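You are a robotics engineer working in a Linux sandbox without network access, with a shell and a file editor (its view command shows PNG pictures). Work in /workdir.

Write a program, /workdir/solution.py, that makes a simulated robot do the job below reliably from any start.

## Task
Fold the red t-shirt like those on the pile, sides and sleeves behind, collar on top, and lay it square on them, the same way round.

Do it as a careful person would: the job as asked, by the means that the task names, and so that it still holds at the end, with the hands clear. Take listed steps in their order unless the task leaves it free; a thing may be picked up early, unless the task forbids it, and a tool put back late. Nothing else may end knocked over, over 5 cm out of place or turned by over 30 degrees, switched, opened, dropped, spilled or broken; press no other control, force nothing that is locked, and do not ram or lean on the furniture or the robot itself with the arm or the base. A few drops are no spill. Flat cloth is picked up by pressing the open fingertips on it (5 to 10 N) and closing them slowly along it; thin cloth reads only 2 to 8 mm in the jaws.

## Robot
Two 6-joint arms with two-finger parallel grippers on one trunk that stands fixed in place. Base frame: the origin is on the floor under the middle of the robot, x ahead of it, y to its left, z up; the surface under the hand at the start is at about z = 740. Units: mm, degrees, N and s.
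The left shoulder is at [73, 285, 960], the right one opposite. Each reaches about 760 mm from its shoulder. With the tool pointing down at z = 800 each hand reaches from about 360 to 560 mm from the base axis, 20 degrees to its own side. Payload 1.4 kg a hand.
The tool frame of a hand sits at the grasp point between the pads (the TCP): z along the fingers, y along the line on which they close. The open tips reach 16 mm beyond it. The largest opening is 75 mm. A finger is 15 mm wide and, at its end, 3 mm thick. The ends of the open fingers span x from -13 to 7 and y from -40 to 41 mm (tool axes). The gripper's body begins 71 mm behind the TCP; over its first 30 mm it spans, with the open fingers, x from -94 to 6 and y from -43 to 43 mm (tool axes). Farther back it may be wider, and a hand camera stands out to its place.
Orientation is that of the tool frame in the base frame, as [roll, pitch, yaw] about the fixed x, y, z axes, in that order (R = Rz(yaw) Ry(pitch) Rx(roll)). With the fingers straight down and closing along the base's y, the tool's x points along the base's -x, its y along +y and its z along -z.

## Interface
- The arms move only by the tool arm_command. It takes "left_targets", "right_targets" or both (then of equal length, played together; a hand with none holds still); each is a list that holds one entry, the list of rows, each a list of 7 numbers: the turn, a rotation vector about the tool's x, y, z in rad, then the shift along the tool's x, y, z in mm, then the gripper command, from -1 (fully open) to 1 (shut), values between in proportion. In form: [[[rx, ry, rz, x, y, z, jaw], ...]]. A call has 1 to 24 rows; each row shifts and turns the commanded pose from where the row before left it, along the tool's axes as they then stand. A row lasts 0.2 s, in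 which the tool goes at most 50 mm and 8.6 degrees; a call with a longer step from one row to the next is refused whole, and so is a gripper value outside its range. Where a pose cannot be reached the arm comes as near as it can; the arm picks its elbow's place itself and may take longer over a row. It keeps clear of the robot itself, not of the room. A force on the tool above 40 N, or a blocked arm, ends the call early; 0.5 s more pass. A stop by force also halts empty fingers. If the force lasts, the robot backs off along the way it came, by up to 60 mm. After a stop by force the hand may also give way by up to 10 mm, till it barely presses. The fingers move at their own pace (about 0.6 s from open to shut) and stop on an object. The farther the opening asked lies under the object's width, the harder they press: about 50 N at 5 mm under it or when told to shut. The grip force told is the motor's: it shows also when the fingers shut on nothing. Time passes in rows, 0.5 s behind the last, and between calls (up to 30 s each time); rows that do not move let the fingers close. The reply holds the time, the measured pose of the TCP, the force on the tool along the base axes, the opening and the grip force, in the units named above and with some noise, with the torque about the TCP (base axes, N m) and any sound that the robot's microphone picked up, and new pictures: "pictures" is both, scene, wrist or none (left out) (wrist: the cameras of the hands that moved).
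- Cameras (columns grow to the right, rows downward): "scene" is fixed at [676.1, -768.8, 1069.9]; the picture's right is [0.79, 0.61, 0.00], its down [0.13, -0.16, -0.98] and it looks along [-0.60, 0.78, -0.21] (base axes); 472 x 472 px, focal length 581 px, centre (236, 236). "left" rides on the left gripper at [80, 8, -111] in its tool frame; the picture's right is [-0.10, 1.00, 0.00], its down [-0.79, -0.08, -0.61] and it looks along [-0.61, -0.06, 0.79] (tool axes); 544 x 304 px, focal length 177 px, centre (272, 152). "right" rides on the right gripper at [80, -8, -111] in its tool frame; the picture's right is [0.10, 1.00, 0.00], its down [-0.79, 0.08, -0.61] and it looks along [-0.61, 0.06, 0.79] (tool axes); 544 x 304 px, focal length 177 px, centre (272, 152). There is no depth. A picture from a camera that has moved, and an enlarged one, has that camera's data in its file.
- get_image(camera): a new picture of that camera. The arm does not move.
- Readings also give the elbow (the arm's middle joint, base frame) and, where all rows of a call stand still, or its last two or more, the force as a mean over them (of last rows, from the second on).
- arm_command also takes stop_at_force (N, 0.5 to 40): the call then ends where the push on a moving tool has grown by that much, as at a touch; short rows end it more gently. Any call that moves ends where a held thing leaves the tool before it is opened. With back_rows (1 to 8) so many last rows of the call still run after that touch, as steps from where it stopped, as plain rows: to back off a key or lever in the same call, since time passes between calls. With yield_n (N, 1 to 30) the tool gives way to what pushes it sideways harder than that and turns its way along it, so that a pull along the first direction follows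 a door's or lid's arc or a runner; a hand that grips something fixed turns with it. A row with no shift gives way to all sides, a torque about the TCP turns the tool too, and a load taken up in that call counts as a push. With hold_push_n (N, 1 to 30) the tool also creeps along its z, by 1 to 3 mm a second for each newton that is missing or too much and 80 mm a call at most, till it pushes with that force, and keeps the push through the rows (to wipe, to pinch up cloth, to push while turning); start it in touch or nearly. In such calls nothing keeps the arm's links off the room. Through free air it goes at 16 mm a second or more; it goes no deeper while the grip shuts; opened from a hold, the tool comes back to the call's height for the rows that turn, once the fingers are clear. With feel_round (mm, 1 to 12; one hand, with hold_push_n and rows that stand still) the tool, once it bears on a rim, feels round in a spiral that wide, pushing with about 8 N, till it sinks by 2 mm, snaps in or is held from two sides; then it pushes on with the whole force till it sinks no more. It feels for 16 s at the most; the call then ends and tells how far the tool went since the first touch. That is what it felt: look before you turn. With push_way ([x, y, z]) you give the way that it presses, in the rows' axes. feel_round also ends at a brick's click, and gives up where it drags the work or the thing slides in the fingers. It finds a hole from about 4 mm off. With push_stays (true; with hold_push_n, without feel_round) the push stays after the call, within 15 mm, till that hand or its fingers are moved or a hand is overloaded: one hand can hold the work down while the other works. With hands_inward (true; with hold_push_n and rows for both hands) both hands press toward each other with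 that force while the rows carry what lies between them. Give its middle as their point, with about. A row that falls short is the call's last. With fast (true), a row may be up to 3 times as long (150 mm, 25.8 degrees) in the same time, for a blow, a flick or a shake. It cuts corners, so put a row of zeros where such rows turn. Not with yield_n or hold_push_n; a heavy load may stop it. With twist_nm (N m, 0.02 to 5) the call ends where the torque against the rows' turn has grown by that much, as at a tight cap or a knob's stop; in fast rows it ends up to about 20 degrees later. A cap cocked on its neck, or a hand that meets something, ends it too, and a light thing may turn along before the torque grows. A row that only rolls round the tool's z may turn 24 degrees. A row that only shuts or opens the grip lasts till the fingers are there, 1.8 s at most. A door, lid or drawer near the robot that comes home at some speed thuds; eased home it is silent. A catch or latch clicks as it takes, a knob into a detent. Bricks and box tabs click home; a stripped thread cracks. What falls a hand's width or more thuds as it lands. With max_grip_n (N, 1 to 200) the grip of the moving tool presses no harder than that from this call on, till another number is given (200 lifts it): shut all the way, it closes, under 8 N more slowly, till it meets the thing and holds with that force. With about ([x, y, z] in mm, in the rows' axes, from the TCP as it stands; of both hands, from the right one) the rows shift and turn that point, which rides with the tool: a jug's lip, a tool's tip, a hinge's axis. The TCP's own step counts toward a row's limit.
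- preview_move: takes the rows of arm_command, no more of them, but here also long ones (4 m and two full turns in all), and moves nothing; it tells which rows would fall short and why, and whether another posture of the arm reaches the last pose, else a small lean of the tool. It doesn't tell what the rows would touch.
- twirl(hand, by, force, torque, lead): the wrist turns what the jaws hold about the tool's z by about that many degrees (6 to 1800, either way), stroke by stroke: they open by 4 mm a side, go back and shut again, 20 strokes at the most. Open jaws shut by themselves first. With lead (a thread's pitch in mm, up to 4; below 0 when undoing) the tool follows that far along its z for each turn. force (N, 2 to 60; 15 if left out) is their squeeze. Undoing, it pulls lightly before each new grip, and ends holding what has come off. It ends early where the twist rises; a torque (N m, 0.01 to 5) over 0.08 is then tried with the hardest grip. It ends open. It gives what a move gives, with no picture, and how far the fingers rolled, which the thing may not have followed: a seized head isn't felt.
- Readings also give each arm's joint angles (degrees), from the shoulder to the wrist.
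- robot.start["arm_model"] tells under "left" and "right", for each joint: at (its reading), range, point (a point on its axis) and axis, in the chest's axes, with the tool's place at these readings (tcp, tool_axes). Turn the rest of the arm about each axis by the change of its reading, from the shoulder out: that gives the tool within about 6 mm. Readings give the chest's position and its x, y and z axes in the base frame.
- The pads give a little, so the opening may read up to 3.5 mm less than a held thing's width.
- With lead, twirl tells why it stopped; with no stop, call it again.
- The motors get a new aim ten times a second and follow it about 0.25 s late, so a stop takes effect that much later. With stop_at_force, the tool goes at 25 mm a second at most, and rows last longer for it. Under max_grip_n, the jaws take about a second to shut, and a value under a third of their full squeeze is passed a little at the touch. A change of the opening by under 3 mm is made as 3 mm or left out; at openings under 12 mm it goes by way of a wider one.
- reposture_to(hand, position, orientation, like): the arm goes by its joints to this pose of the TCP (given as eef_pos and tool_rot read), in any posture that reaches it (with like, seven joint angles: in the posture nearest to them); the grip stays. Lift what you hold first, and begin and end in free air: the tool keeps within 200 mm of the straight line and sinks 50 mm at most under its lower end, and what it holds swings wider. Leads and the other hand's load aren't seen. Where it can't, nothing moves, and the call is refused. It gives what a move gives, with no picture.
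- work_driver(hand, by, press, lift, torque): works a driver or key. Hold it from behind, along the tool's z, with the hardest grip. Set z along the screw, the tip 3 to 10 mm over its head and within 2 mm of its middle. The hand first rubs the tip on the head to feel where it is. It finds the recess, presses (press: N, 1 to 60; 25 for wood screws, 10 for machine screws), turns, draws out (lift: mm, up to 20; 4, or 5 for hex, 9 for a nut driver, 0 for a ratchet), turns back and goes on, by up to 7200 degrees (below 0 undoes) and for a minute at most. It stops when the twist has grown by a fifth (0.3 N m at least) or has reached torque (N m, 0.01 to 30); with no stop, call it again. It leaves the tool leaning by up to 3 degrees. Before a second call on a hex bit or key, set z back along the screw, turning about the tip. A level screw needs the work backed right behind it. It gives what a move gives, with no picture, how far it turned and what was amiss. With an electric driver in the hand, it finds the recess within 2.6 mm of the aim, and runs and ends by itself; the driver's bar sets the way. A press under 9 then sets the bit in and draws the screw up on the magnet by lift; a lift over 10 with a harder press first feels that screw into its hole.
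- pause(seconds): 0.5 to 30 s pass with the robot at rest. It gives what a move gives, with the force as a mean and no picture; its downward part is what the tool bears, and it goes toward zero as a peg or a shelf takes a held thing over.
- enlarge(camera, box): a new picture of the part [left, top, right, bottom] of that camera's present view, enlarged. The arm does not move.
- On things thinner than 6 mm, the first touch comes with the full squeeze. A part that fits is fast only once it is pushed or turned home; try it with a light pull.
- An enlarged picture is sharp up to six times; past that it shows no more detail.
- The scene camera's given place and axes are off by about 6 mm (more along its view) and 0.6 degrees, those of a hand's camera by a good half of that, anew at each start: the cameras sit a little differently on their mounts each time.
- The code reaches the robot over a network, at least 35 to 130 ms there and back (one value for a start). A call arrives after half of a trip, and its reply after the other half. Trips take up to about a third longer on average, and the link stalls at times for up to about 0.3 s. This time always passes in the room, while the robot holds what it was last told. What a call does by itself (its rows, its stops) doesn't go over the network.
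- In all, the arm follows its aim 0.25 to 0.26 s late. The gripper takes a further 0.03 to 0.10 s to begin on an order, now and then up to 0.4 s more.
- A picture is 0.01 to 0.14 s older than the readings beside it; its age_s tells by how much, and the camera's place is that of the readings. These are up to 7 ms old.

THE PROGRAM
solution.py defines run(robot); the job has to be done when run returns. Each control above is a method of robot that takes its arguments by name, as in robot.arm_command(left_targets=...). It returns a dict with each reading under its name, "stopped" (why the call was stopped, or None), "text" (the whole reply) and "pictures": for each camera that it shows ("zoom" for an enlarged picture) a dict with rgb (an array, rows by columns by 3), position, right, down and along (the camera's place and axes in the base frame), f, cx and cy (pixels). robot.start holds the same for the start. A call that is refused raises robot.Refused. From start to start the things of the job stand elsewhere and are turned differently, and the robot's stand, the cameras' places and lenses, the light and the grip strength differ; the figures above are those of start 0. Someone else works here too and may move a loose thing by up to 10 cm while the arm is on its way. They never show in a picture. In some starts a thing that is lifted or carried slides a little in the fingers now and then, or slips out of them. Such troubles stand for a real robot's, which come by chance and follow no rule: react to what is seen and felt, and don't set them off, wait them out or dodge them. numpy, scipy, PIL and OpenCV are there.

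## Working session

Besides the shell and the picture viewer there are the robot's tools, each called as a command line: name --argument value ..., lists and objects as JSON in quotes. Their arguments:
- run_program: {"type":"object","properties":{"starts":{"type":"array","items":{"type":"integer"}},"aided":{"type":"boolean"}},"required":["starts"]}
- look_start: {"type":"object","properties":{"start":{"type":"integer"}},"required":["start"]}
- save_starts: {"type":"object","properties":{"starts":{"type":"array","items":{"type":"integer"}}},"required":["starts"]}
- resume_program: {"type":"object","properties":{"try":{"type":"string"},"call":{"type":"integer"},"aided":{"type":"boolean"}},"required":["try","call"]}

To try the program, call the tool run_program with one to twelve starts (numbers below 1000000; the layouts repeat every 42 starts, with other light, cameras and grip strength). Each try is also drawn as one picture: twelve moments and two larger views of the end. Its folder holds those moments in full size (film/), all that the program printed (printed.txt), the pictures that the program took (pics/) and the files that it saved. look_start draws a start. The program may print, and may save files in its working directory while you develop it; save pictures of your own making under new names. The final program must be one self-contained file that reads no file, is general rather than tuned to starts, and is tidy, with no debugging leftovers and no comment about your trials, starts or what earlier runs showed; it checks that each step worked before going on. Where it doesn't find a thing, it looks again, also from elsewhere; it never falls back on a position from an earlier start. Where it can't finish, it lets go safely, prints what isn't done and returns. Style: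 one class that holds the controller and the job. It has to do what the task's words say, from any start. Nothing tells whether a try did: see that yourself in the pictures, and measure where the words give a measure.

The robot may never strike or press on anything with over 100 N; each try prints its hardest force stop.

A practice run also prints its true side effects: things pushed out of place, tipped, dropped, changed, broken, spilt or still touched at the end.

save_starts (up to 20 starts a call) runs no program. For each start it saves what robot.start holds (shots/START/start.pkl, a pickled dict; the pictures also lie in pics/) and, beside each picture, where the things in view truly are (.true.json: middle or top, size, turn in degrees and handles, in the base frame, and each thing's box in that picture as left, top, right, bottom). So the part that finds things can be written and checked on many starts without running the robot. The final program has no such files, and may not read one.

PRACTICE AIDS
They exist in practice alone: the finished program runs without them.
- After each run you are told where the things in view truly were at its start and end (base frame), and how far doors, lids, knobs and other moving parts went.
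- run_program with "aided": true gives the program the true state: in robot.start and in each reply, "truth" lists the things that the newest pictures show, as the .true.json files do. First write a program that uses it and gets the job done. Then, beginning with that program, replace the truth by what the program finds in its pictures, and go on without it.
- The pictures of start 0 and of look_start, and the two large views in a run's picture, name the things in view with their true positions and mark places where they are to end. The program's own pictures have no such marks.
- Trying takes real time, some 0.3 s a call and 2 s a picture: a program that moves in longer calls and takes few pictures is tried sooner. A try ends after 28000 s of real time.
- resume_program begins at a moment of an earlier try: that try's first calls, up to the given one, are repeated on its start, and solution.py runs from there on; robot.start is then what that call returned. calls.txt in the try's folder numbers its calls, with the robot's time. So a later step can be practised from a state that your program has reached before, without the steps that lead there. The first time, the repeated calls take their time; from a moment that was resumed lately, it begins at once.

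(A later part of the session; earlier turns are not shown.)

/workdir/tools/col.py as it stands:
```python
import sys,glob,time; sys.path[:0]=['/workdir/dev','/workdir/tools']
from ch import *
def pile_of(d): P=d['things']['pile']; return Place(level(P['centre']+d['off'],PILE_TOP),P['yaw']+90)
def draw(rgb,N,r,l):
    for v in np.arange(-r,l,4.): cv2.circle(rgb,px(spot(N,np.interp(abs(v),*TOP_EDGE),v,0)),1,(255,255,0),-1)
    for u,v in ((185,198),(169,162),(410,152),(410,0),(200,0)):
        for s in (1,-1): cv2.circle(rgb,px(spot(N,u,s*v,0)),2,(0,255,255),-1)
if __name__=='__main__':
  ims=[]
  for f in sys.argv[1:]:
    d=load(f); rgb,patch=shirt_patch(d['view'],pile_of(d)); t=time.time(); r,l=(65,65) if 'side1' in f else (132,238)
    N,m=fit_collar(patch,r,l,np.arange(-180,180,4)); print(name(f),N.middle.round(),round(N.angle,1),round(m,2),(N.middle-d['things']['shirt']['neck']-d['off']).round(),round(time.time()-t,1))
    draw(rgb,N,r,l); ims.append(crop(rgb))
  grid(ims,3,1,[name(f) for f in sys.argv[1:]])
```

```bash
cd /workdir; sed -n 800,1140p dev/core.py
```

```text
        Hung up by its right sleeve, the shirt shows the left camera its hem to the right of the other sleeve.
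        """
        last = np.zeros(3)
        for _ in range(7):
            view = self.snap(hand)
            ray = lowest_ray(view, (hand == "left") * heading(angle_of(HANG["right"] - view.eye) - 90), near)
            if ray is None:
                raise Setback("no shirt hangs from the hand")
            if np.linalg.norm(ray - last) < 0.015:
                break
            last = ray
            self.call("pause", seconds=0.5)
        return view.eye, unit(ray)

    def catch_low_tip(self, hand):
        """Let the shirt hang from the other hand and take its lowest corner with this one."""
        holder = OTHER[hand]
        self.swing({holder: self.solve(holder, HANG[holder], tool(15 * SIDE[hand], 90))}, gently=True)
        for _ in range(3):
            above = self.sight_low_tip(hand)
            self.watch_post(hand, 1020.0, 85.0)
            tip = crossing(*zip(above, self.sight_low_tip(hand, above[1])))
            if np.linalg.norm(tip - level(HANG[holder], 980)) < 170:
                tip, axes = level(tip, max(tip[2], PILE_TOP + 130)), tool(bearing(hand, tip), 90)
                self.travel({hand: [(tip + ahead * axes[:, 2] + up * UP, axes) for ahead, up in ((-95, -10), (-30, -20))]})
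                self.travel({hand: [(tip + 22 * axes[:, 2] + 13 * UP, axes)]})
                self.jaws({hand: 0.0})
                if self.holds(hand):
                    return
            self.watch_post(hand)
        raise Setback(f"the {hand} hand does not catch the hanging shirt")

    def change_to_sleeve(self):
        """Hang the shirt up by the hem in the left hand; the lowest corner, for the right hand, is then a sleeve."""
        span = np.linalg.norm(self.pose("left")[0] - self.pose("right")[0])
        places = {"left": (vec(450, 60, 1200), HANG["left"]),
                  "right": (vec(450, 80 - span, 1200), HANG["left"] + 0.9 * span * unit([0, -1, -3]))}
        self.travel({hand: [self.upright(hand, place, 85) for place in places[hand]] for hand in SIDE})
        self.jaws({"right": 56.0})
        tip, axes = self.pose("right")
        self.travel({"right": [(tip - 110 * axes[:, 2], axes)]})
        self.watch_post("right")
        self.catch_low_tip("right")

    def place_for_shirt(self, x, angle, margin):
        """Where the neck is to lie, so that the left sleeve is clear of the pile."""
        edge = min(spot(self.pile, u, -PILE_HALF[1], 0)[1] for u in (-PILE_HALF[0], 0))
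        return Place(vec(x, edge - margin, TABLE), angle)

    def spread(self):
        """Draw the shirt out on the table by the two corners held; gives where its neck should then lie."""
        neck = self.place_for_shirt(297, 36, 275)
        neck.middle[1] = min(neck.middle[1], -392)
        span = np.linalg.norm(self.pose("left")[0] - self.pose("right")[0]) + 18
        angle, roll = neck.angle - 48, {"left": 70, "right": -60}
        end = spot(neck, 414, 106, 0) - span / 2 * heading(angle + 90)
        run = (end[0] - 208) / heading(angle)[0]

        def station(share, z, lean):
            return end - (1 - share) * run * heading(angle), angle, z, lean

        def go(*stations, **pace):
            self.travel({hand: [self.upright(hand, spot(Place(middle, a), 0, side * span / 2, TABLE + z + 4 * side),
                                             lean, roll[hand]) for middle, a, z, lean in stations]
                         for hand, side in SIDE.items()}, **pace)
            self.check_hold(*SIDE)

        go((vec(420, -290, 0), 0, 460, 75))
        go(station(0, 325, 30), gently=True)
        go(station(0.07, 265, 30), station(0.55, 135, 20), station(0.88, 48, 5), station(1, 22, 0), step=36)
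        self.jaws({"left": 40.0, "right": 44.0})
        ways = {}
        for hand in SIDE:
            tip, axes = self.pose(hand)
            back = -35 * axes[:, 2] + 8 * UP if hand == "left" else 14 * heading(neck.angle - 70) + 10 * UP
            ways[hand] = [(tip + back, axes), (tip + 1.5 * back + 70 * UP, axes)]
        self.travel(ways, 25)
        return Place(spot(neck, 8, 30, TABLE), neck.angle - 3)

    # ---- Folding ----

    def survey(self, near, along, across):
        """The patch that the shirt covers and whether its print shows, seen with the left hand out of the way."""
        self.jaw = {hand: 0.0 for hand in SIDE}
        self.swing({"left": self.solve("left", vec(380, 70, 1000), tool(-70, 25))})
        for points in (region(near, along, across, TABLE), area(vec(430, -420, 0), 220, 280, TABLE)):
            patch, face_up = shirt_patch(self.look("right", points), self.pile)
            if patch is not None:
                return patch, face_up
        raise Setback("the shirt is not to be seen on the table")

    def take_top(self, neck, across, near, far, swerve):
        """Pinch the cloth between near and far from the neck with both hands, so far to either side.

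        The left hand, at the end of its reach, turns by no more than swerve to mirror the right.
        """
        spots = {}
        for hand, lean in (("left", 38), ("right", -14)):
            tip = spot(neck, (near + far) / 2, SIDE[hand] * across, TABLE + 10 + 2 * SIDE[hand])
            twist = min(25, neck.angle - 90 - bearing(hand, tip) + swerve) if hand == "left" else 25
            yaw = neck.angle - 90 - SIDE[hand] * twist
            self.grips[hand] = Grip(across, twist, self.least_lean(hand, tip, yaw, lean))
            spots[hand] = tip, tool(yaw, self.grips[hand].lean)
        self.pinch(spots, heading(neck.angle), far - near)

    def change_grips(self, *hands, **changes):
        self.grips.update({hand: self.grips[hand]._replace(**changes) for hand in hands})

    def carry(self, place, *stations, **pace):
        """Take the held top edge through stations, each so far along a place and so high over it."""
        self.travel({hand: [(spot(place, u, SIDE[hand] * grip.across, place.middle[2] + z),
                             tool(place.angle - 90 - SIDE[hand] * grip.twist, grip.lean)) for u, z in stations]
                     for hand, grip in self.grips.items()}, **pace)
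        self.check_hold(*SIDE)

    def shake_out(self, neck, goal):
        """Lift the shirt by its shoulders and lay it down on its face, with the neck at the goal."""
        self.take_top(neck, 132.0, 37.0, 83.0, 0.0)
        self.change_grips(*SIDE, across=136.0)
        self.change_grips("left", lean=20)
        self.carry(neck, (105, 130), (190, 400), step=36)
        self.carry(goal, (414, 372), gently=True)
        self.carry(goal, (408, 322), (215, 172), (67, 70), step=33)
        self.carry(goal, (77, 20), (68, 14), step=18)
        rows = {}
        for hand, side in SIDE.items():
            down, back = (TABLE - 3 + 4 * side - self.pose(hand)[0][2]) * UP, -22 * heading(goal.angle)
            steps = np.array([down / 3] * 3 + [0 * down] + [back / 6] * 6)
            rows[hand] = self.strokes(hand, steps, np.interp(range(10), [3, 9], [0, 60]))
        self.send(rows)
        self.travel({hand: [(self.pose(hand)[0] + 80 * UP, self.pose(hand)[1])] for hand in SIDE}, 25)

    def smooth(self, neck):
        """Stroke the hem away from the collar, which draws the body smooth; gives where the neck should then lie."""
        tip, shift = spot(neck, 365, 0, TABLE + 6), 62 * heading(neck.angle - 22)
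        axes = self.squarely("right", tip + shift, bearing("right", tip))[1]
        self.approach({"right": (tip, axes)}, 70.0, 60.0)
        steps = np.outer([0] * 5 + [1] * 8 + [0], shift / 8)
        self.press("right", 5.0, self.strokes("right", steps, np.full(len(steps), 70.0)), 0.3)
        self.travel({"right": [(self.pose("right")[0] + 70 * UP - 20 * level(axes[:, 2], 0), axes)]}, 25)
        return Place(spot(neck, 10, 20, TABLE), neck.angle - 5)

    def find_shirt(self, near, edge, length, tolerance):
        """The patch of the shirt that lies on its face, and the place of its neck by the fit of these edge points."""
        patch, face_up = self.survey(near, (-30, length), (-230, 230))
        neck, misfit = fit_edge(patch, edge, near)
        if misfit > tolerance:
            raise Setback("the shirt does not lie as it should")
        if face_up:
            raise FaceUp("the shirt lies face up")
        return patch, neck, misfit

    def flatten(self, near):
        """Shake the roughly spread shirt out till it lies flat; gives its patch and its neck."""
        _, neck, _ = self.find_shirt(near, top_edge(110, 238), 220, 1.1)
        goal = self.place_for_shirt(256, 20, 276)
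        for _ in range(3):
            self.shake_out(neck, goal)
            _, neck, _ = self.find_shirt(goal, body_outline(), 420, 3.0)
            patch, neck, misfit = self.find_shirt(self.smooth(neck), body_outline(), 420, 3.0)
            collar = fit_edge(patch, top_edge(66, 66), neck, 15, 6)[1]
            if misfit < 1.4 and collar < 0.4 and all(sleeve_spot(patch, neck, side) for side in (-1, 1)):
                return patch, neck
        raise Setback("the shirt does not lie flat")

    def turn_over(self, goal, axes, rise):
        """Take the cloth in the right hand along an arch, so high, to the goal."""
        tip, first = self.pose("right")
        spin = Rotation.from_matrix(first.T @ axes).as_rotvec()
        self.travel({"right": [(tip + (goal - tip) * (1 - np.cos(np.pi * t)) / 2 + rise * np.sin(np.pi * t) * UP,
                                first @ Rotation.from_rotvec(t * spin).as_matrix()) for t in np.linspace(0, 1, 7)[1:]]}, 33)
        self.check_hold("right")

    def fold_side(self, patch, neck, side):
        """Turn a side over onto the back by its sleeve, and smooth the sleeve out."""
        place = sleeve_spot(patch, neck, side)
        if place is None:
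            raise Setback("a sleeve is not spread out")
        (u, v), inward = place, -side * heading(neck.angle + 90)
        self.pinch({"right": self.squarely("right", spot(neck, u, side * v, TABLE + 6), neck.angle)}, inward, follow=20.0)
        root = v - 23
        goal = spot(neck, u - 8, side * (2 * STRIP_HALF - root + 18), TABLE + 23 + 3 * side)
        self.turn_over(goal, tool(neck.angle, 0), 0.7 * (root - STRIP_HALF))
        short = np.clip(2 * (self.fold_edge(neck, side) - STRIP_HALF - 4), 0, 50)
        self.travel({"right": [(goal + short * inward, tool(neck.angle, 0))]}, 25)
        self.let_go({"right": 55 * inward}, 32.0, 1.0)

    def fold_sides(self, patch, neck):
        """Fold both sides in; gives the neck of the strip that is left, where both hands reach it."""
        self.fold_side(patch, neck, -1)
        patch, neck, _ = self.find_shirt(neck, top_edge(66, 125), 260, 1.2)
        self.fold_side(patch, neck, 1)
        return self.draw_near(self.find_strip(neck, 420))

    def fold_edge(self, neck, side):
        """How far from the middle line the fold lies that the right hand is making."""
        rgb, seen = chart(self.snap("right"), TABLE + 8)
        v = np.arange(50.0, 200)
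        bare = sample(seen & ~is_red(rgb), neck, np.arange(60.0, 111, 5)[:, None], side * v) > 0.5
        bare = np.minimum(bare[:, :-6], bare[:, 6:])
        return np.median(v[bare.argmax(1)])

    def find_strip(self, near, length):
        """Place of the folded strip's neck, midway between its sides."""
        patch, _ = self.survey(near, (-30, length), (-130, 150))
        neck, misfit = fit_edge(patch, top_edge(66, 66), near)
        right, left = side_edges(patch, neck, np.arange(40, 181, 20))
        if misfit > 1.2 or not 145 < np.median(right + left) < 225 or max(right + left) > 250:
            raise Setback("the sides are not folded in properly")
        return Place(spot(neck, 0, (left - right)[:3].mean() / 2, TABLE), neck.angle)

    def draw_near(self, neck):
        """Drag the collar end of the strip well into the left arm's reach; gives its new place."""
        tip = spot(neck, 40, 62, TABLE + 8)
        reach = level(tip - foot("left"), 0)
        if np.linalg.norm(reach) < 630 and tip[0] > 255:
            return neck
        shift = vec(275 - tip[0], max(-570 - reach[1], 0), 0)
        twist = -shift[1] / 5
        self.pinch({"right": self.squarely("right", tip, neck.angle - 90)}, heading(neck.angle))
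        self.travel({"right": [(level(tip + shift, TABLE + 14), turn(UP, twist) @ self.pose("right")[1])]}, 20)
        self.let_go({"right": -20 * heading(neck.angle + twist)}, 40.0)
        return self.find_strip(Place(neck.middle + shift, neck.angle + twist), 220)

    def lift_strip(self, neck):
        """Take the strip by its collar end and let it hang."""
        self.take_top(neck, GRIP_ACROSS, GRIP_FROM, GRIP_TO, 35.0)
        self.change_grips(*SIDE, across=GRIP_ACROSS + 1, twist=25)
        self.change_grips("left", lean=32)
        self.carry(neck, (85, 130), (150, DROP + 85), step=36)

    def lay_lower_half(self):
        """Lay the hanging strip's hem on the pile and its lower half toward the robot; twisting keeps its sides shut."""
        self.change_grips(*SIDE, twist=47)
        self.carry(self.pile, (25, DROP + 42), gently=True)
        self.call("pause", seconds=0.7)
        self.carry(self.pile, *[(u, DROP - z) for u, z in ((15, 4), (-40, 24), (-97, 62), (-140, 115), (-148, 165))], step=28)

    def lay_upper_half(self):
        self.change_grips(*SIDE, twist=25)
        self.carry(self.pile, (-140, 168), (-55, 140), (13, 85), (44, 48), (40, 30), step=28)

    def release(self):
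        """Open the jaws and stroke the collar flat as they leave."""
        self.jaws({hand: 30.0 for hand in SIDE})
        ahead, poses = heading(self.pile.angle), {hand: self.pose(hand) for hand in SIDE}
        self.travel({hand: [(tip + 90 * ahead - 4 * UP, axes), (tip + 115 * ahead - 100 * axes[:, 2], axes)]
                     for hand, (tip, axes) in poses.items()}, 25)

    def lay_on_pile(self, neck):
        """Hang the strip over the pile, lay its lower half toward the robot and its upper half back over that."""
        self.lift_strip(neck)
        self.lay_lower_half()
        self.lay_upper_half()
        self.release()

    def tuck(self, u):
        """Push both sides of the folded shirt in with the open fingers, so far along the pile."""
        self.jaw = {hand: 54.0 for hand in SIDE}
        ways = {hand: [(spot(self.pile, u, side * (v + 3 * side), PILE_TOP + z), tool(self.pile.angle - 90 + turned, lean))
                       for v, z in ((145, 100), (145, 6), (98, 6), (125, 8), (135, 100))]
                for (hand, side), turned, lean in zip(SIDE.items(), (0, 12), (15, -10))}
        self.swing({hand: self.solve(hand, *way[0]) for hand, way in ways.items()})
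        self.travel({hand: way[1:2] for hand, way in ways.items()})
        self.settle({hand: way[1] for hand, way in ways.items()})
        self.travel({hand: way[2:] for hand, way in ways.items()}, 18)

    def inspect(self):
        """The outline of what lies on the pile and the middle of its print, along and across the pile."""
        self.rest("right")
        found = printed_patch(chart(self.look("left", area(self.pile.middle, 160, 150, PILE_TOP + 10)), PILE_TOP + 25)[0])
        self.rest("left")
        if not found:
            raise Untidy("the print is not on top")
        points = np.r_[outlines(found[0], 0)[0] + CHART_ORIGIN, [middle_of(found[1] > 0.5)]]
        points = (points - self.pile.middle[:2]) @ turn(UP, self.pile.angle)[:2, :2]
        return points[:-1], points[-1]

    def check_packet(self):
        outline, mark = self.inspect()
        if (abs(outline).max(0) > PILE_HALF + 22).any() or (abs(mark - [-24, 0]) > [22, 14]).any():
            raise Untidy("the shirt does not lie square on the pile")

    # ---- The job ----

    def fold(self, basket):
        """Fold the shirt onto the pile; when a step fails, take it up from where it lies and begin anew."""
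        in_basket, on_pile, toward = True, False, -110
        for attempt in range(ATTEMPTS):
            try:
                in_basket = in_basket and self.take_from_basket(basket)
                if not in_basket and not self.take_from_table(toward):
                    if not on_pile:
                        raise Setback("the shirt is not to be seen")
                    self.take_from_pile()
                self.catch_low_tip("left")
                if not in_basket:
                    self.change_to_sleeve()
                toward, in_basket, on_pile = -110 if in_basket or toward == 45 else 45, False, False
                patch, neck = self.flatten(self.spread())
                toward = -110
                neck = self.fold_sides(patch, neck)
                self.rest("right")
                self.pile, on_pile = self.find_pile(self.pile.middle), True
                self.lay_on_pile(neck)
                return self.check_packet()
            except Setback as setback:
                if attempt == ATTEMPTS - 1:
                    raise
                print(f"Beginning anew: {setback}.")
                toward = 120 if isinstance(setback, FaceUp) else toward
                self.set_down()

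    def work(self):
        """Do the job; where that cannot be, let go safely and say what is not done."""
        undone = ["the shirt is not folded on the pile"]
        try:
            self.pile = self.find_pile(self.calibrate() + vec(50, 0, 0))
            self.rest("left")
            home = self.find_basket(BASKET_ZONE)
            undone.append("the basket is not back in its place")
            basket = self.move_basket(home, ASIDE)
            self.fold(basket)
            undone.pop(0)
            self.move_basket(self.find_basket(basket), home)
            self.rest("right")
        except (Setback, self.robot.Refused) as trouble:
            print(f"Not done: {' and '.join(undone)} ({trouble}).")
            with suppress(Setback, self.robot.Refused):
                self.set_down()


def run(robot):
    ShirtFolder(robot).work()
```

```bash
cd /workdir; cat dev/lab.py; cat dev/exp25.py; cat /tmp/edlib.py; cat /tmp/col.py; cat /tmp/lobe.py
```

```text
"""logging, pictures and truth around the core class"""
import os,pickle,time,contextlib,traceback,sys
import core
from core import *
np.set_printoptions(precision=1,suppress=True,linewidth=220)
TAGS=dict(calibrate='cal',find_pile='pile',move_basket='basket',find_basket='basket',take_from_basket='heap',take_from_table='regrip',take_from_pile='off',catch_low_tip='hang',change_to_sleeve='change',spread='lay',flatten='first',shake_out='shake',smooth='wipe',fold_side='sleeve',find_strip='strip',draw_near='drag',lift_strip='lift',tuck='tuck',release='release',lay_lower_half='lower',lay_upper_half='upper',inspect='end',set_down='down')
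class TimeUp(Exception): pass
class Lab(ShirtFolder):
    LIMIT=78*60
    def __init__(s,robot):
        super().__init__(robot); s.n=0; s.np=0; s.tag='cal'; s.t0=time.time(); s.trace=open('trace.txt','w'); s.off=np.zeros(3); s.things={}; s.N=None
        s.no=int(os.getcwd().split('start')[-1].split('_')[0]); s.dry=os.getcwd().startswith('/tmp'); s.note_truth()
        for m,t in TAGS.items():
            if hasattr(s,m): setattr(s,m,s.tagged(getattr(s,m),t))
        def fit(patch,edge,near,*a):
            M,m=fit_edge(patch,edge,near,*a)
            if not a:
                s.N=M; s.say('neck',s.local(near,M.middle)[:2],M.middle[:2].round(),'%.1f misfit %.2f'%(M.angle,m),s.local(M,s.corners()))
                if s.tag in('strip','half'): s.say('edges',*[e.astype(int) for e in side_edges(patch,M,[30,60,100,140,180,240,300,360])])
            else: s.say('collar %.2f'%m)
            return M,m
        core.fit_edge=fit
    def tagged(s,f,t):
        def g(*a,**k):
            s.tag=t; r=f(*a,**k)
            if t=='cal' and 'pile' in s.things: P=s.things['pile']; s.off=level(r-(np.array(P['centre'])-52*heading(P['yaw']+90)),0); s.say('off',s.off,s.error['left'][3:6],s.error['right'][3:6],s.gains['left'],s.gains['right'])
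            if t=='pile' and 'pile' in s.things: P=s.things['pile']; s.say(r.middle,'%.0f'%r.angle,s.local(r,P['centre']+s.off),'%.1f'%(r.angle-P['yaw']-90))
            if t=='hang': s.say('caught',*[(h[0],int(np.argmin(d)),int(d.min())) for h in SIDE for d in [np.linalg.norm(s.corners()-s.pose(h)[0],axis=1)]],'span %.0f'%np.linalg.norm(s.pose('left')[0]-s.pose('right')[0]))
            if t=='shake': s.tag='shaken'
            if t=='wipe': s.tag='flat'
            if t=='sleeve': s.tag='half'
            if t=='end':
                s.scene(area(s.pile.middle,150,150,790)); s.note(); s.say('outline',r[0].min(0).round(),r[0].max(0).round(),'mark',r[1].round())
                if 'shirt' in s.things: T=s.things['shirt']; s.say('box',s.local(s.pile,np.array(T['corners'])+s.off),T['top_z'],s.local(s.pile,s.things['pile']['centre']+s.off))
            return r
        return g
    def note_truth(s):
        for t in s.state.get('truth',[]):
            k={'red t-shirt':'shirt','shirt basket':'basket'}.get(t['name'],'pile' if t['centre'][2]>760 else 'low'); s.things[k]=t
    def call(s,name,**a):
        if time.time()-s.t0>s.LIMIT: raise TimeUp()
        r=super().call(name,**a); s.n+=1; s.note_truth(); st=s.state; T=s.things.get('shirt',{})
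        print(s.n,name[:3],s.tag,'%.1f %.0f'%(st['time'],time.time()-s.t0),*[x for h in SIDE for x in(h[0].upper(),s.pose(h)[0].round().astype(int).tolist(),st[h+'_contact_force'],st[h+'_opening'],st[h+'_grip_force'])],'|',T.get('own_corners'),T.get('neck'),T.get('lies_open'),r.get('stopped') or '',file=s.trace,flush=True)
        if r.get('stopped'): print('  stopped',s.tag,r['stopped'][:110])
        return r
    def snap(s,hand,points=None):
        v=super().snap(hand,points); s.np+=1
        if not s.dry:
            n=f'{s.np:02d}_{s.tag}'; cv2.imwrite(n+'.png',v.rgb[...,::-1])
            pickle.dump(dict(view=v._asdict(),things=dict(s.things),off=s.off,hand=hand,pose={h:s.pose(h) for h in SIDE},q=s.joints(hand),error=s.error,jaw=dict(s.jaw),pile=s.pile and tuple(s.pile),N=s.N and tuple(s.N)),open(n+'.pkl','wb'))
        return v
    def scene(s,points):
        if s.dry: return
        p=s.robot.start['pictures']['scene']; v=View(p['rgb'],vec(*p['position']),np.array([p[k] for k in('right','down','along')]),p['f'],vec(p['cx'],p['cy']),None)
        uv=project(v,points); box=np.r_[np.clip(uv.min(0)-10,0,440),np.clip(uv.max(0)+10,30,472)]
        z=s.call('enlarge',camera='scene',box=[int(b) for b in box])['pictures']['zoom']; s.np+=1; cv2.imwrite(f'{s.np:02d}_{s.tag}_scene.png',z['rgb'][...,::-1])
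    def say(s,*a): print('%.0f'%s.state['time'],s.tag,*a,flush=True)
    def corners(s):
        T=s.things.get('shirt'); return np.array(T['own_corners']+[T['neck']])+s.off if T else np.zeros((5,3))
    def press(s,h,*a):
        p0=s.pose(h)[0]; t=s.state['time']; w=super().press(h,*a); b=s.N.angle if s.N else 0
        s.say('press',h[0],s.local(s.N,p0) if s.N else p0.round(),'slide',((s.pose(h)[0]-p0)@turn(UP,b)).round(),'r %.0f t %.1f'%(np.linalg.norm((p0-foot(h))[:2]),s.state['time']-t),s.state[h+'_opening'],s.state[h+'_grip_force']); return w
    def local(s,P,p): return ((p-P.middle)@turn(UP,P.angle)).round().astype(int).tolist()
    def note(s,*a): s.say(*a,s.local(s.pile,np.array([s.pose(h)[0] for h in SIDE])),s.local(s.pile,s.corners()),[s.state[h+'_opening'] for h in SIDE])
    def follow(s,*a,**k):
        try: super().follow(*a,**k)
        except Setback as e: s.say('SHORT',e,s.state.get('text','')[:300]); raise
    def fold_edge(s,N,side):
        e=95. if s.dry else super().fold_edge(N,side); s.say('edge',e,s.local(N,s.pose('right')[0])); return e
def quiet(cls):
    def run(robot):
        with open('log.txt','w',buffering=1) as o, contextlib.redirect_stdout(o):
            try: cls(robot).job()
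            except TimeUp: print('time up')
            except Exception: traceback.print_exc(file=o)
    return run
import sys; sys.path.insert(0,'/workdir/dev')
from lab import *
STARTS=(233,234,263,235,268,236,273,237,238,239,240,274)
class Exp(Lab):
    def job(s):
        i=STARTS.index(s.no); core.STRIP_HALF=(87.,90.,93.)[i%3]; s.final=('T47','T47','L47','T62')[i//3]; s.say('PLAN',core.STRIP_HALF,s.final); s.packets=0
        s.work()
    def setting(s,k):
        s.grips=dict(s.base); s.change_grips(*SIDE,twist=int(k[1:]))
        if k[0]=='L': s.change_grips('left',lean=46); s.change_grips('right',lean=-34)
    def lift_strip(s,neck): super().lift_strip(neck); s.say(s.grips)
    def take_top(s,*a): super().take_top(*a); s.say('grips',[(int(g.twist),g.lean) for g in s.grips.values()])
    def lay_lower_half(s):
        s.base=dict(s.grips); order=[k for k in ('T25','T47','L47','T62') if k!=s.final]+[s.final]
        for k in order if not s.packets else order[-1:]:
            s.setting(k); s.carry(s.pile,(25,DROP+42),gently=k=='T25' or s.packets>0); s.call('pause',seconds=.8)
            if not s.dry: s.snap('right')
            s.note('HANG',k,[int(angle_of(s.pose(h)[1][:,1])-s.pile.angle+180)%180 for h in SIDE])
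        s.scene(area(s.pile.middle+200*UP,120,150,800)+np.outer(np.arange(35)%2,400*UP))
        s.carry(s.pile,*[(u,DROP-z) for u,z in ((15,4),(-40,24),(-97,62),(-140,115),(-148,165))],step=28)
        if not s.dry: s.snap('right'); s.snap('left')
        s.note('LAND'); s.grips=dict(s.base)
    def check_packet(s):
        s.packets+=1; s.inspect(); s.tuck(42); s.tuck(-55); s.inspect()
        if s.packets==1: raise Untidy('test')
    def find_strip(s,near,length):
        patch,_=s.survey(near,(-30,length),(-130,150)); neck,m=core.fit_edge(patch,top_edge(66,66),near); r,l=side_edges(patch,neck,[40,60,80]); mid=(l-r)/2
        return Place(spot(neck,0,mid.mean(),TABLE),neck.angle)
run=quiet(Exp)
import re
p='/workdir/dev/core.py'; s=open(p).read()
def rep(a,b):
    global s
    assert s.count(a)==1,(s.count(a),a); s=s.replace(a,b)
def method(name,new,cls=True):
    global s
    ind='    ' if cls else ''
    m=re.search(r'^%sdef %s\(.*?(?=^%s(def |# ----)|^def |^class )'%(ind,name,ind),s,re.S|re.M); assert m,name
    tail=m.group(0)[len(m.group(0).rstrip('\n')):]
    s=s[:m.start()]+(new.strip('\n')+tail if new else '')+s[m.end():]
def save(): open(p,'w').write(s)
import sys,glob; sys.path[:0]=['/workdir/dev','/workdir/tools']
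from ch import *
out=[]; ims=[]; names=[]
for r in sorted(glob.glob('runs/02[2347]_*')):
    e=sorted(glob.glob(r+'/*_end.pkl'))
    if not e or '157' in r: continue
    d=load(e[0]); P=Place(*d['pile']); rgb=chart(d['view'],PILE_TOP+25)[0]; patch,white=printed_patch(rgb)
    M=Place(level(middle_of(white>.5),0),P.angle); mk=((M.middle-P.middle)@turn(UP,P.angle))[:2]
    light=np.log(cv2.GaussianBlur(rgb.astype(np.float32).sum(2),(0,0),1.5)+1)
    u,v=np.arange(55.,150)[::-1,None],np.arange(90.,-90,-1)
    L=sample(light,M,u,v); red=sample(cv2.erode(np.uint8(redness(rgb)>.27),disc(7)),M,u,v)>.99
    g=np.zeros_like(L); g[:-5]=(L[:-5]-L[5:])*(red[:-5]&red[5:])
    z=(u[:,0]>66)&(u[:,0]<104); a=abs(g[z][:,15:-15])
    o=(outlines(patch,0)[0]+CHART_ORIGIN-P.middle[:2])@turn(UP,P.angle)[:2,:2]
    out.append((np.percentile(a,97),a.mean()*10,r[-3:],mk.round(),o.min(0).round(),o.max(0).round(),int((white>.5).sum())))
for o in sorted(out): print('%.2f %.2f'%o[:2],*o[2:])
import sys,glob; sys.path[:0]=['/workdir/dev','/workdir/tools']
from ch import *
def corner_spot(patch, toward):
    body=cv2.distanceTransform(np.uint8(patch),cv2.DIST_L2,5)
    jut=cv2.distanceTransform(np.uint8(body<min(60,.8*body.max())),cv2.DIST_L2,5)
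    border=outlines(patch,0)[0]
    corner=border[np.argmax(border@heading(toward)[:2]+1.5*jut[border[:,1],border[:,0]])]
    inside=np.argwhere(patch)[:,::-1]
    inward=unit(inside[np.linalg.norm(inside-corner,axis=1)<70].mean(0)-corner)
    return corner+CHART_ORIGIN+34*inward, corner+CHART_ORIGIN
ims=[];names=[]
fs=[f for f in sorted(glob.glob('runs/027_*/*_regrip.pkl'))]+[sorted(glob.glob('runs/027_start%d/*_%s.pkl'%a))[0] for a in((233,'first'),(233,'shaken'),(233,'strip'))]
for f in fs:
    d=load(f); P=Place(*d['pile']); patch,_=shirt_patch(d['view'],P)
    if patch is None: continue
    rgb=chart(d['view'],TABLE+4)[0]
    for t,col in((-110,(0,255,0)),(60,(0,255,255)),(-165,(255,255,0))):
        p,c=corner_spot(patch,t); cv2.line(rgb,px(p),px(c),col,3); cv2.circle(rgb,px(p),7,col,-1)
    for i,c in enumerate(d['things']['shirt']['own_corners']): cv2.circle(rgb,px(np.array(c)+d['off']),5,[(0,0,0),(90,90,90),(0,0,255),(255,0,255)][i],-1)
    ims.append(crop(rgb,(170,740),(-660,-40))); names.append(name(f))
grid(ims,6,.42,names)
```

```bash
cd /workdir; cat tools/ends.py tools/ch.py tools/f.py dev/fake.py; ls runs/027_start233
```

```text
import sys,glob; sys.path[:0]=['/workdir/dev','/workdir/tools']
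from ch import *
ims=[];names=[]
for f in sys.argv[3:]:
    d=load(f); P=Place(*d['pile']); rgb=chart(d['view'],PILE_TOP+25)[0]
    u,v=np.meshgrid(np.arange(165,-150,-1.),np.arange(150,-150,-1.),indexing='ij')
    im=np.dstack([sample(rgb[...,k],P,u,v) for k in(2,1,0)]); im=np.uint8(np.clip(im*1.25,0,255))
    cv2.rectangle(im,(150-94,165-114),(150+94,165+114),(0,255,0),1)
    ims.append(np.ascontiguousarray(im)); names.append(name(f))
grid(ims,int(sys.argv[1]),float(sys.argv[2]),names)
"""charts of saved views: ch.py cols scale files"""
import sys,pickle; sys.path[:0]=['/workdir/dev','/workdir/tools']
from core import *
def load(f):
    d=pickle.load(open(f.replace('.png','.pkl'),'rb')); d['view']=View(**d['view']); return d
def px(p): return (int(p[0]-CHART_ORIGIN[0]),int(p[1]-CHART_ORIGIN[1]))
def crop(im,x=(190,740),y=(-640,-100)): return np.ascontiguousarray(im[y[0]+1060:y[1]+1060,x[0]-100:x[1]-100].transpose(1,0,2)[::-1,::-1,::-1])
def grid(ims,cols,scale,names=None):
    ims=[cv2.resize(i,None,fx=scale,fy=scale,interpolation=cv2.INTER_AREA) for i in ims]
    if names:
        for i,n in zip(ims,names): cv2.putText(i,n,(3,13),0,.45,(0,255,255),1)
    ims+=[0*ims[0]]*(-len(ims)%cols); cv2.imwrite('/workdir/view/m.jpg',np.vstack([np.hstack(ims[i:i+cols]) for i in range(0,len(ims),cols)]),[1,88])
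def name(f): return f.split('start')[-1][:-4]
if __name__=='__main__':
    ims=[]
    for f in sys.argv[3:]:
        d=load(f); end='_end' in f or '_pile' in f; rgb=chart(d['view'],800 if end else TABLE+4)[0]; T=d['things'].get('shirt')
        if T:
            for c in T['own_corners']+[T['neck']]: cv2.circle(rgb,px(np.array(c)+d['off']),3,(0,255,0),1)
        ims.append(crop(rgb,(190,550),(-220,160)) if end else crop(rgb))
    grid(ims,int(sys.argv[1]),float(sys.argv[2]),[name(f) for f in sys.argv[3:]])
import sys; sys.path.insert(0,'/workdir/dev')
from dry import *
FAIL=os.environ.get('FAIL','')
class D(solution.Exp):
    fails=0
    def snap(s,h,points=None): return None
    def survey(s,N,U,V):
        s.jaw={h:0. for h in SIDE}; s.swing({"left": s.solve("left", vec(380, 70, 1000), tool(-70, 25))}); s.look('right',region(N,U,V,TABLE))
        if s.tag=='regrip' and not FAIL: raise Setback('none')
        h=[(0,0),(-3,25),(-13,51),(33,132),(92,238),(185,198),(169,162),(418,152)] if s.tag in('first','flat','shaken','half','regrip') else [(0,0),(-3,25),(-13,51),(8,88),(410,95)]
        pts=h+[(u,-v) for u,v in h[::-1]]
        if s.tag=='regrip': pts=[(0,0),(-13,51),(92,238),(185,198),(420,110),(110,-200),(33,-132),(-13,-51)]; N=Place(vec(297,-400,740),35)
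        return filled(np.int32([spot(N,u,v,0)[:2]-CHART_ORIGIN for u,v in pts]),CHART_SIZE[::-1]),False
    def check_hold(s,*h):
        if s.tag==FAIL and s.fails<2: s.fails+=1; raise Setback('test')
    def calibrate(s):
        s.jaw={h:0. for h in SIDE}; s.rest(*SIDE); return np.array(s.things['pile']['centre'])-[52,0,0]
    def find_pile(s,n): s.look('left',area(n,150,150,780)); P=s.things['pile']; return Place(level(P['centre'],PILE_TOP),P['yaw']+90)
    def find_basket(s,n,*a):
        s.look('right',area(n.middle,150,130,790)); B=s.things['basket']; return Place(level(B['centre'],RIM),(B['yaw']+90)%180-90) if n is BASKET_ZONE else n
    def take_from_basket(s,b):
        old=core.chart; rgb=np.zeros(CHART_SIZE[::-1]+(3,),np.uint8); cv2.fillPoly(rgb,[np.int32([spot(b,u,v,0)[:2]-CHART_ORIGIN for u,v in((-89,-53),(60,-60),(60,60),(-40,60))])],(200,50,50))
        core.chart=lambda *a:(rgb,None); r=super().take_from_basket(b); core.chart=old; return r
    def inspect(s): s.rest('right'); s.look("left", area(s.pile.middle, 160, 150, PILE_TOP + 10)); s.rest('left'); return np.array([[100.,90],[-100,-90]]),vec(-24,0)
    def sight_low_tip(s,h,b=None):
        p,R=s.pose(h); e=p+R@vec(80,0,-127); t=vec(430,-185*SIDE[h],950 if h=='left' else 900); return e,unit(t-e)
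import traceback
for n in map(int,sys.argv[1:]):
    os.makedirs(f'/tmp/fk/start{n}',exist_ok=True); os.chdir(f'/tmp/fk/start{n}'); f=Fake(n); j=f.job=D(f); print('=====',n,j.things['pile']['centre'],j.things['pile']['yaw']+90,end=' ')
    try: j.job()
    except Exception: print('Error',j.tag,traceback.format_exc()[-350:].replace('\n',' '))
    print('===== t',round(f.st['time']))
"""kinematic stand-in, to check that a program's moves are reachable and rows legal"""
import sys,os; sys.path.insert(0,'/workdir/dev')
from base import *
import json
class Fake:
    class Refused(Exception): pass
    def __init__(s,n):
        s.start=pickle.load(open(f'/workdir/shots/{n%42}/start.pkl','rb')); T={}
        for c in ['left','right']:
            for t in json.load(open(f'/workdir/shots/{n%42}/pics/000_{c}.true.json'))['things']: T[(t['name'],tuple(t['centre']))]=t
        s.start['truth']=list(T.values()); s.st=dict(s.start); s.hook=None; s.verbose=True
    def arm_command(s,left_targets=None,right_targets=None,**kw):
        k=3 if kw.get('fast') else 1; n=0
        for h,t in (('left',left_targets),('right',right_targets)):
            if t is None: continue
            assert len(t[0])<=24; n=len(t[0])
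            p=np.array(s.st[h+'_eef_pos'],float); R=Rot.from_euler('xyz',s.st[h+'_tool_rot'],degrees=True).as_matrix(); worst=99
            for r in t[0]:
                r=np.array(r); assert np.linalg.norm(r[3:6])<=50*k and np.degrees(np.linalg.norm(r[:3]))<=8.6*k and abs(r[6])<=1,r
                p=p+R@r[3:6]; R=R@Rot.from_rotvec(r[:3]).as_matrix(); worst=min(worst,margin(h,p,R))
            if worst<1: print('FAKE margin',h,worst,p,ik(h,p,R))
            s.st[h+'_eef_pos']=p.round(1).tolist(); s.st[h+'_tool_rot']=Rot.from_matrix(R).as_euler('xyz',degrees=True).round(2).tolist()
            s.st[h+'_opening']=max(4,(1-r[6])*37.5); q=ik(h,p,R)
            if q is not None: s.st[h+'_joint angles']=np.insert(q,2,0).tolist()
        s.st['time']+=0.2*n+0.6
        if s.hook: s.hook(s)
        return dict(s.st,stopped=None)
    def get_image(s,camera): return dict(s.st,stopped=None)
    def enlarge(s,camera,box): return dict(s.st,stopped=None,pictures={'zoom':s.start['pictures'][camera]})
    def pause(s,seconds): s.st['time']+=seconds; return dict(s.st,stopped=None)
01_cal.pkl
01_cal.png
02_cal.pkl
02_cal.png
03_cal.pkl
03_cal.png
04_cal.pkl
04_cal.png
05_cal.pkl
05_cal.png
06_cal.pkl
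06_cal.png
07_cal.pkl
07_cal.png
08_cal.pkl
08_cal.png
09_cal.pkl
09_cal.png
10_cal.pkl
10_cal.png
11_cal.pkl
11_cal.png
12_cal.pkl
12_cal.png
13_pile.pkl
13_pile.png
14_basket.pkl
14_basket.png
15_basket.pkl
15_basket.png
16_heap.pkl
16_heap.png
17_hang.pkl
17_hang.png
18_hang.pkl
18_hang.png
19_hang.pkl
19_hang.png
20_hang.pkl
20_hang.png
21_first.pkl
21_first.png
22_shaken.pkl
22_shaken.png
23_flat.pkl
23_flat.png
24_sleeve.pkl
24_sleeve.png
25_half.pkl
25_half.png
26_sleeve.pkl
26_sleeve.png
27_strip.pkl
27_strip.png
28_strip.pkl
28_strip.png
29_pile.pkl
29_pile.png
30_lower.pkl
30_lower.png
31_lower.pkl
31_lower.png
32_lower.pkl
32_lower.png
33_lower.pkl
33_lower.png
34_lower_scene.png
35_lower.pkl
35_lower.png
36_lower.pkl
36_lower.png
37_end.pkl
37_end.png
38_end_scene.png
39_end.pkl
39_end.png
40_end_scene.png
41_regrip.pkl
41_regrip.png
42_regrip.pkl
42_regrip.png
43_hang.pkl
43_hang.png
44_hang.pkl
44_hang.png
45_hang.pkl
45_hang.png
46_hang.pkl
46_hang.png
47_hang.pkl
47_hang.png
48_hang.pkl
48_hang.png
49_hang.pkl
49_hang.png
50_hang.pkl
50_hang.png
51_hang.pkl
51_hang.png
52_hang.pkl
52_hang.png
53_hang.pkl
53_hang.png
54_first.pkl
54_first.png
55_regrip.pkl
55_regrip.png
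56_hang.pkl
56_hang.png
57_hang.pkl
57_hang.png
58_hang.pkl
58_hang.png
59_hang.pkl
59_hang.png
60_hang.pkl
60_hang.png
61_hang.pkl
61_hang.png
62_hang.pkl
62_hang.png
63_hang.pkl
63_hang.png
64_hang.pkl
64_hang.png
65_hang.pkl
65_hang.png
66_hang.pkl
66_hang.png
67_hang.pkl
67_hang.png
calls.txt
film
film.png
log.txt
pics
printed.txt
solution.py
trace.txt
```

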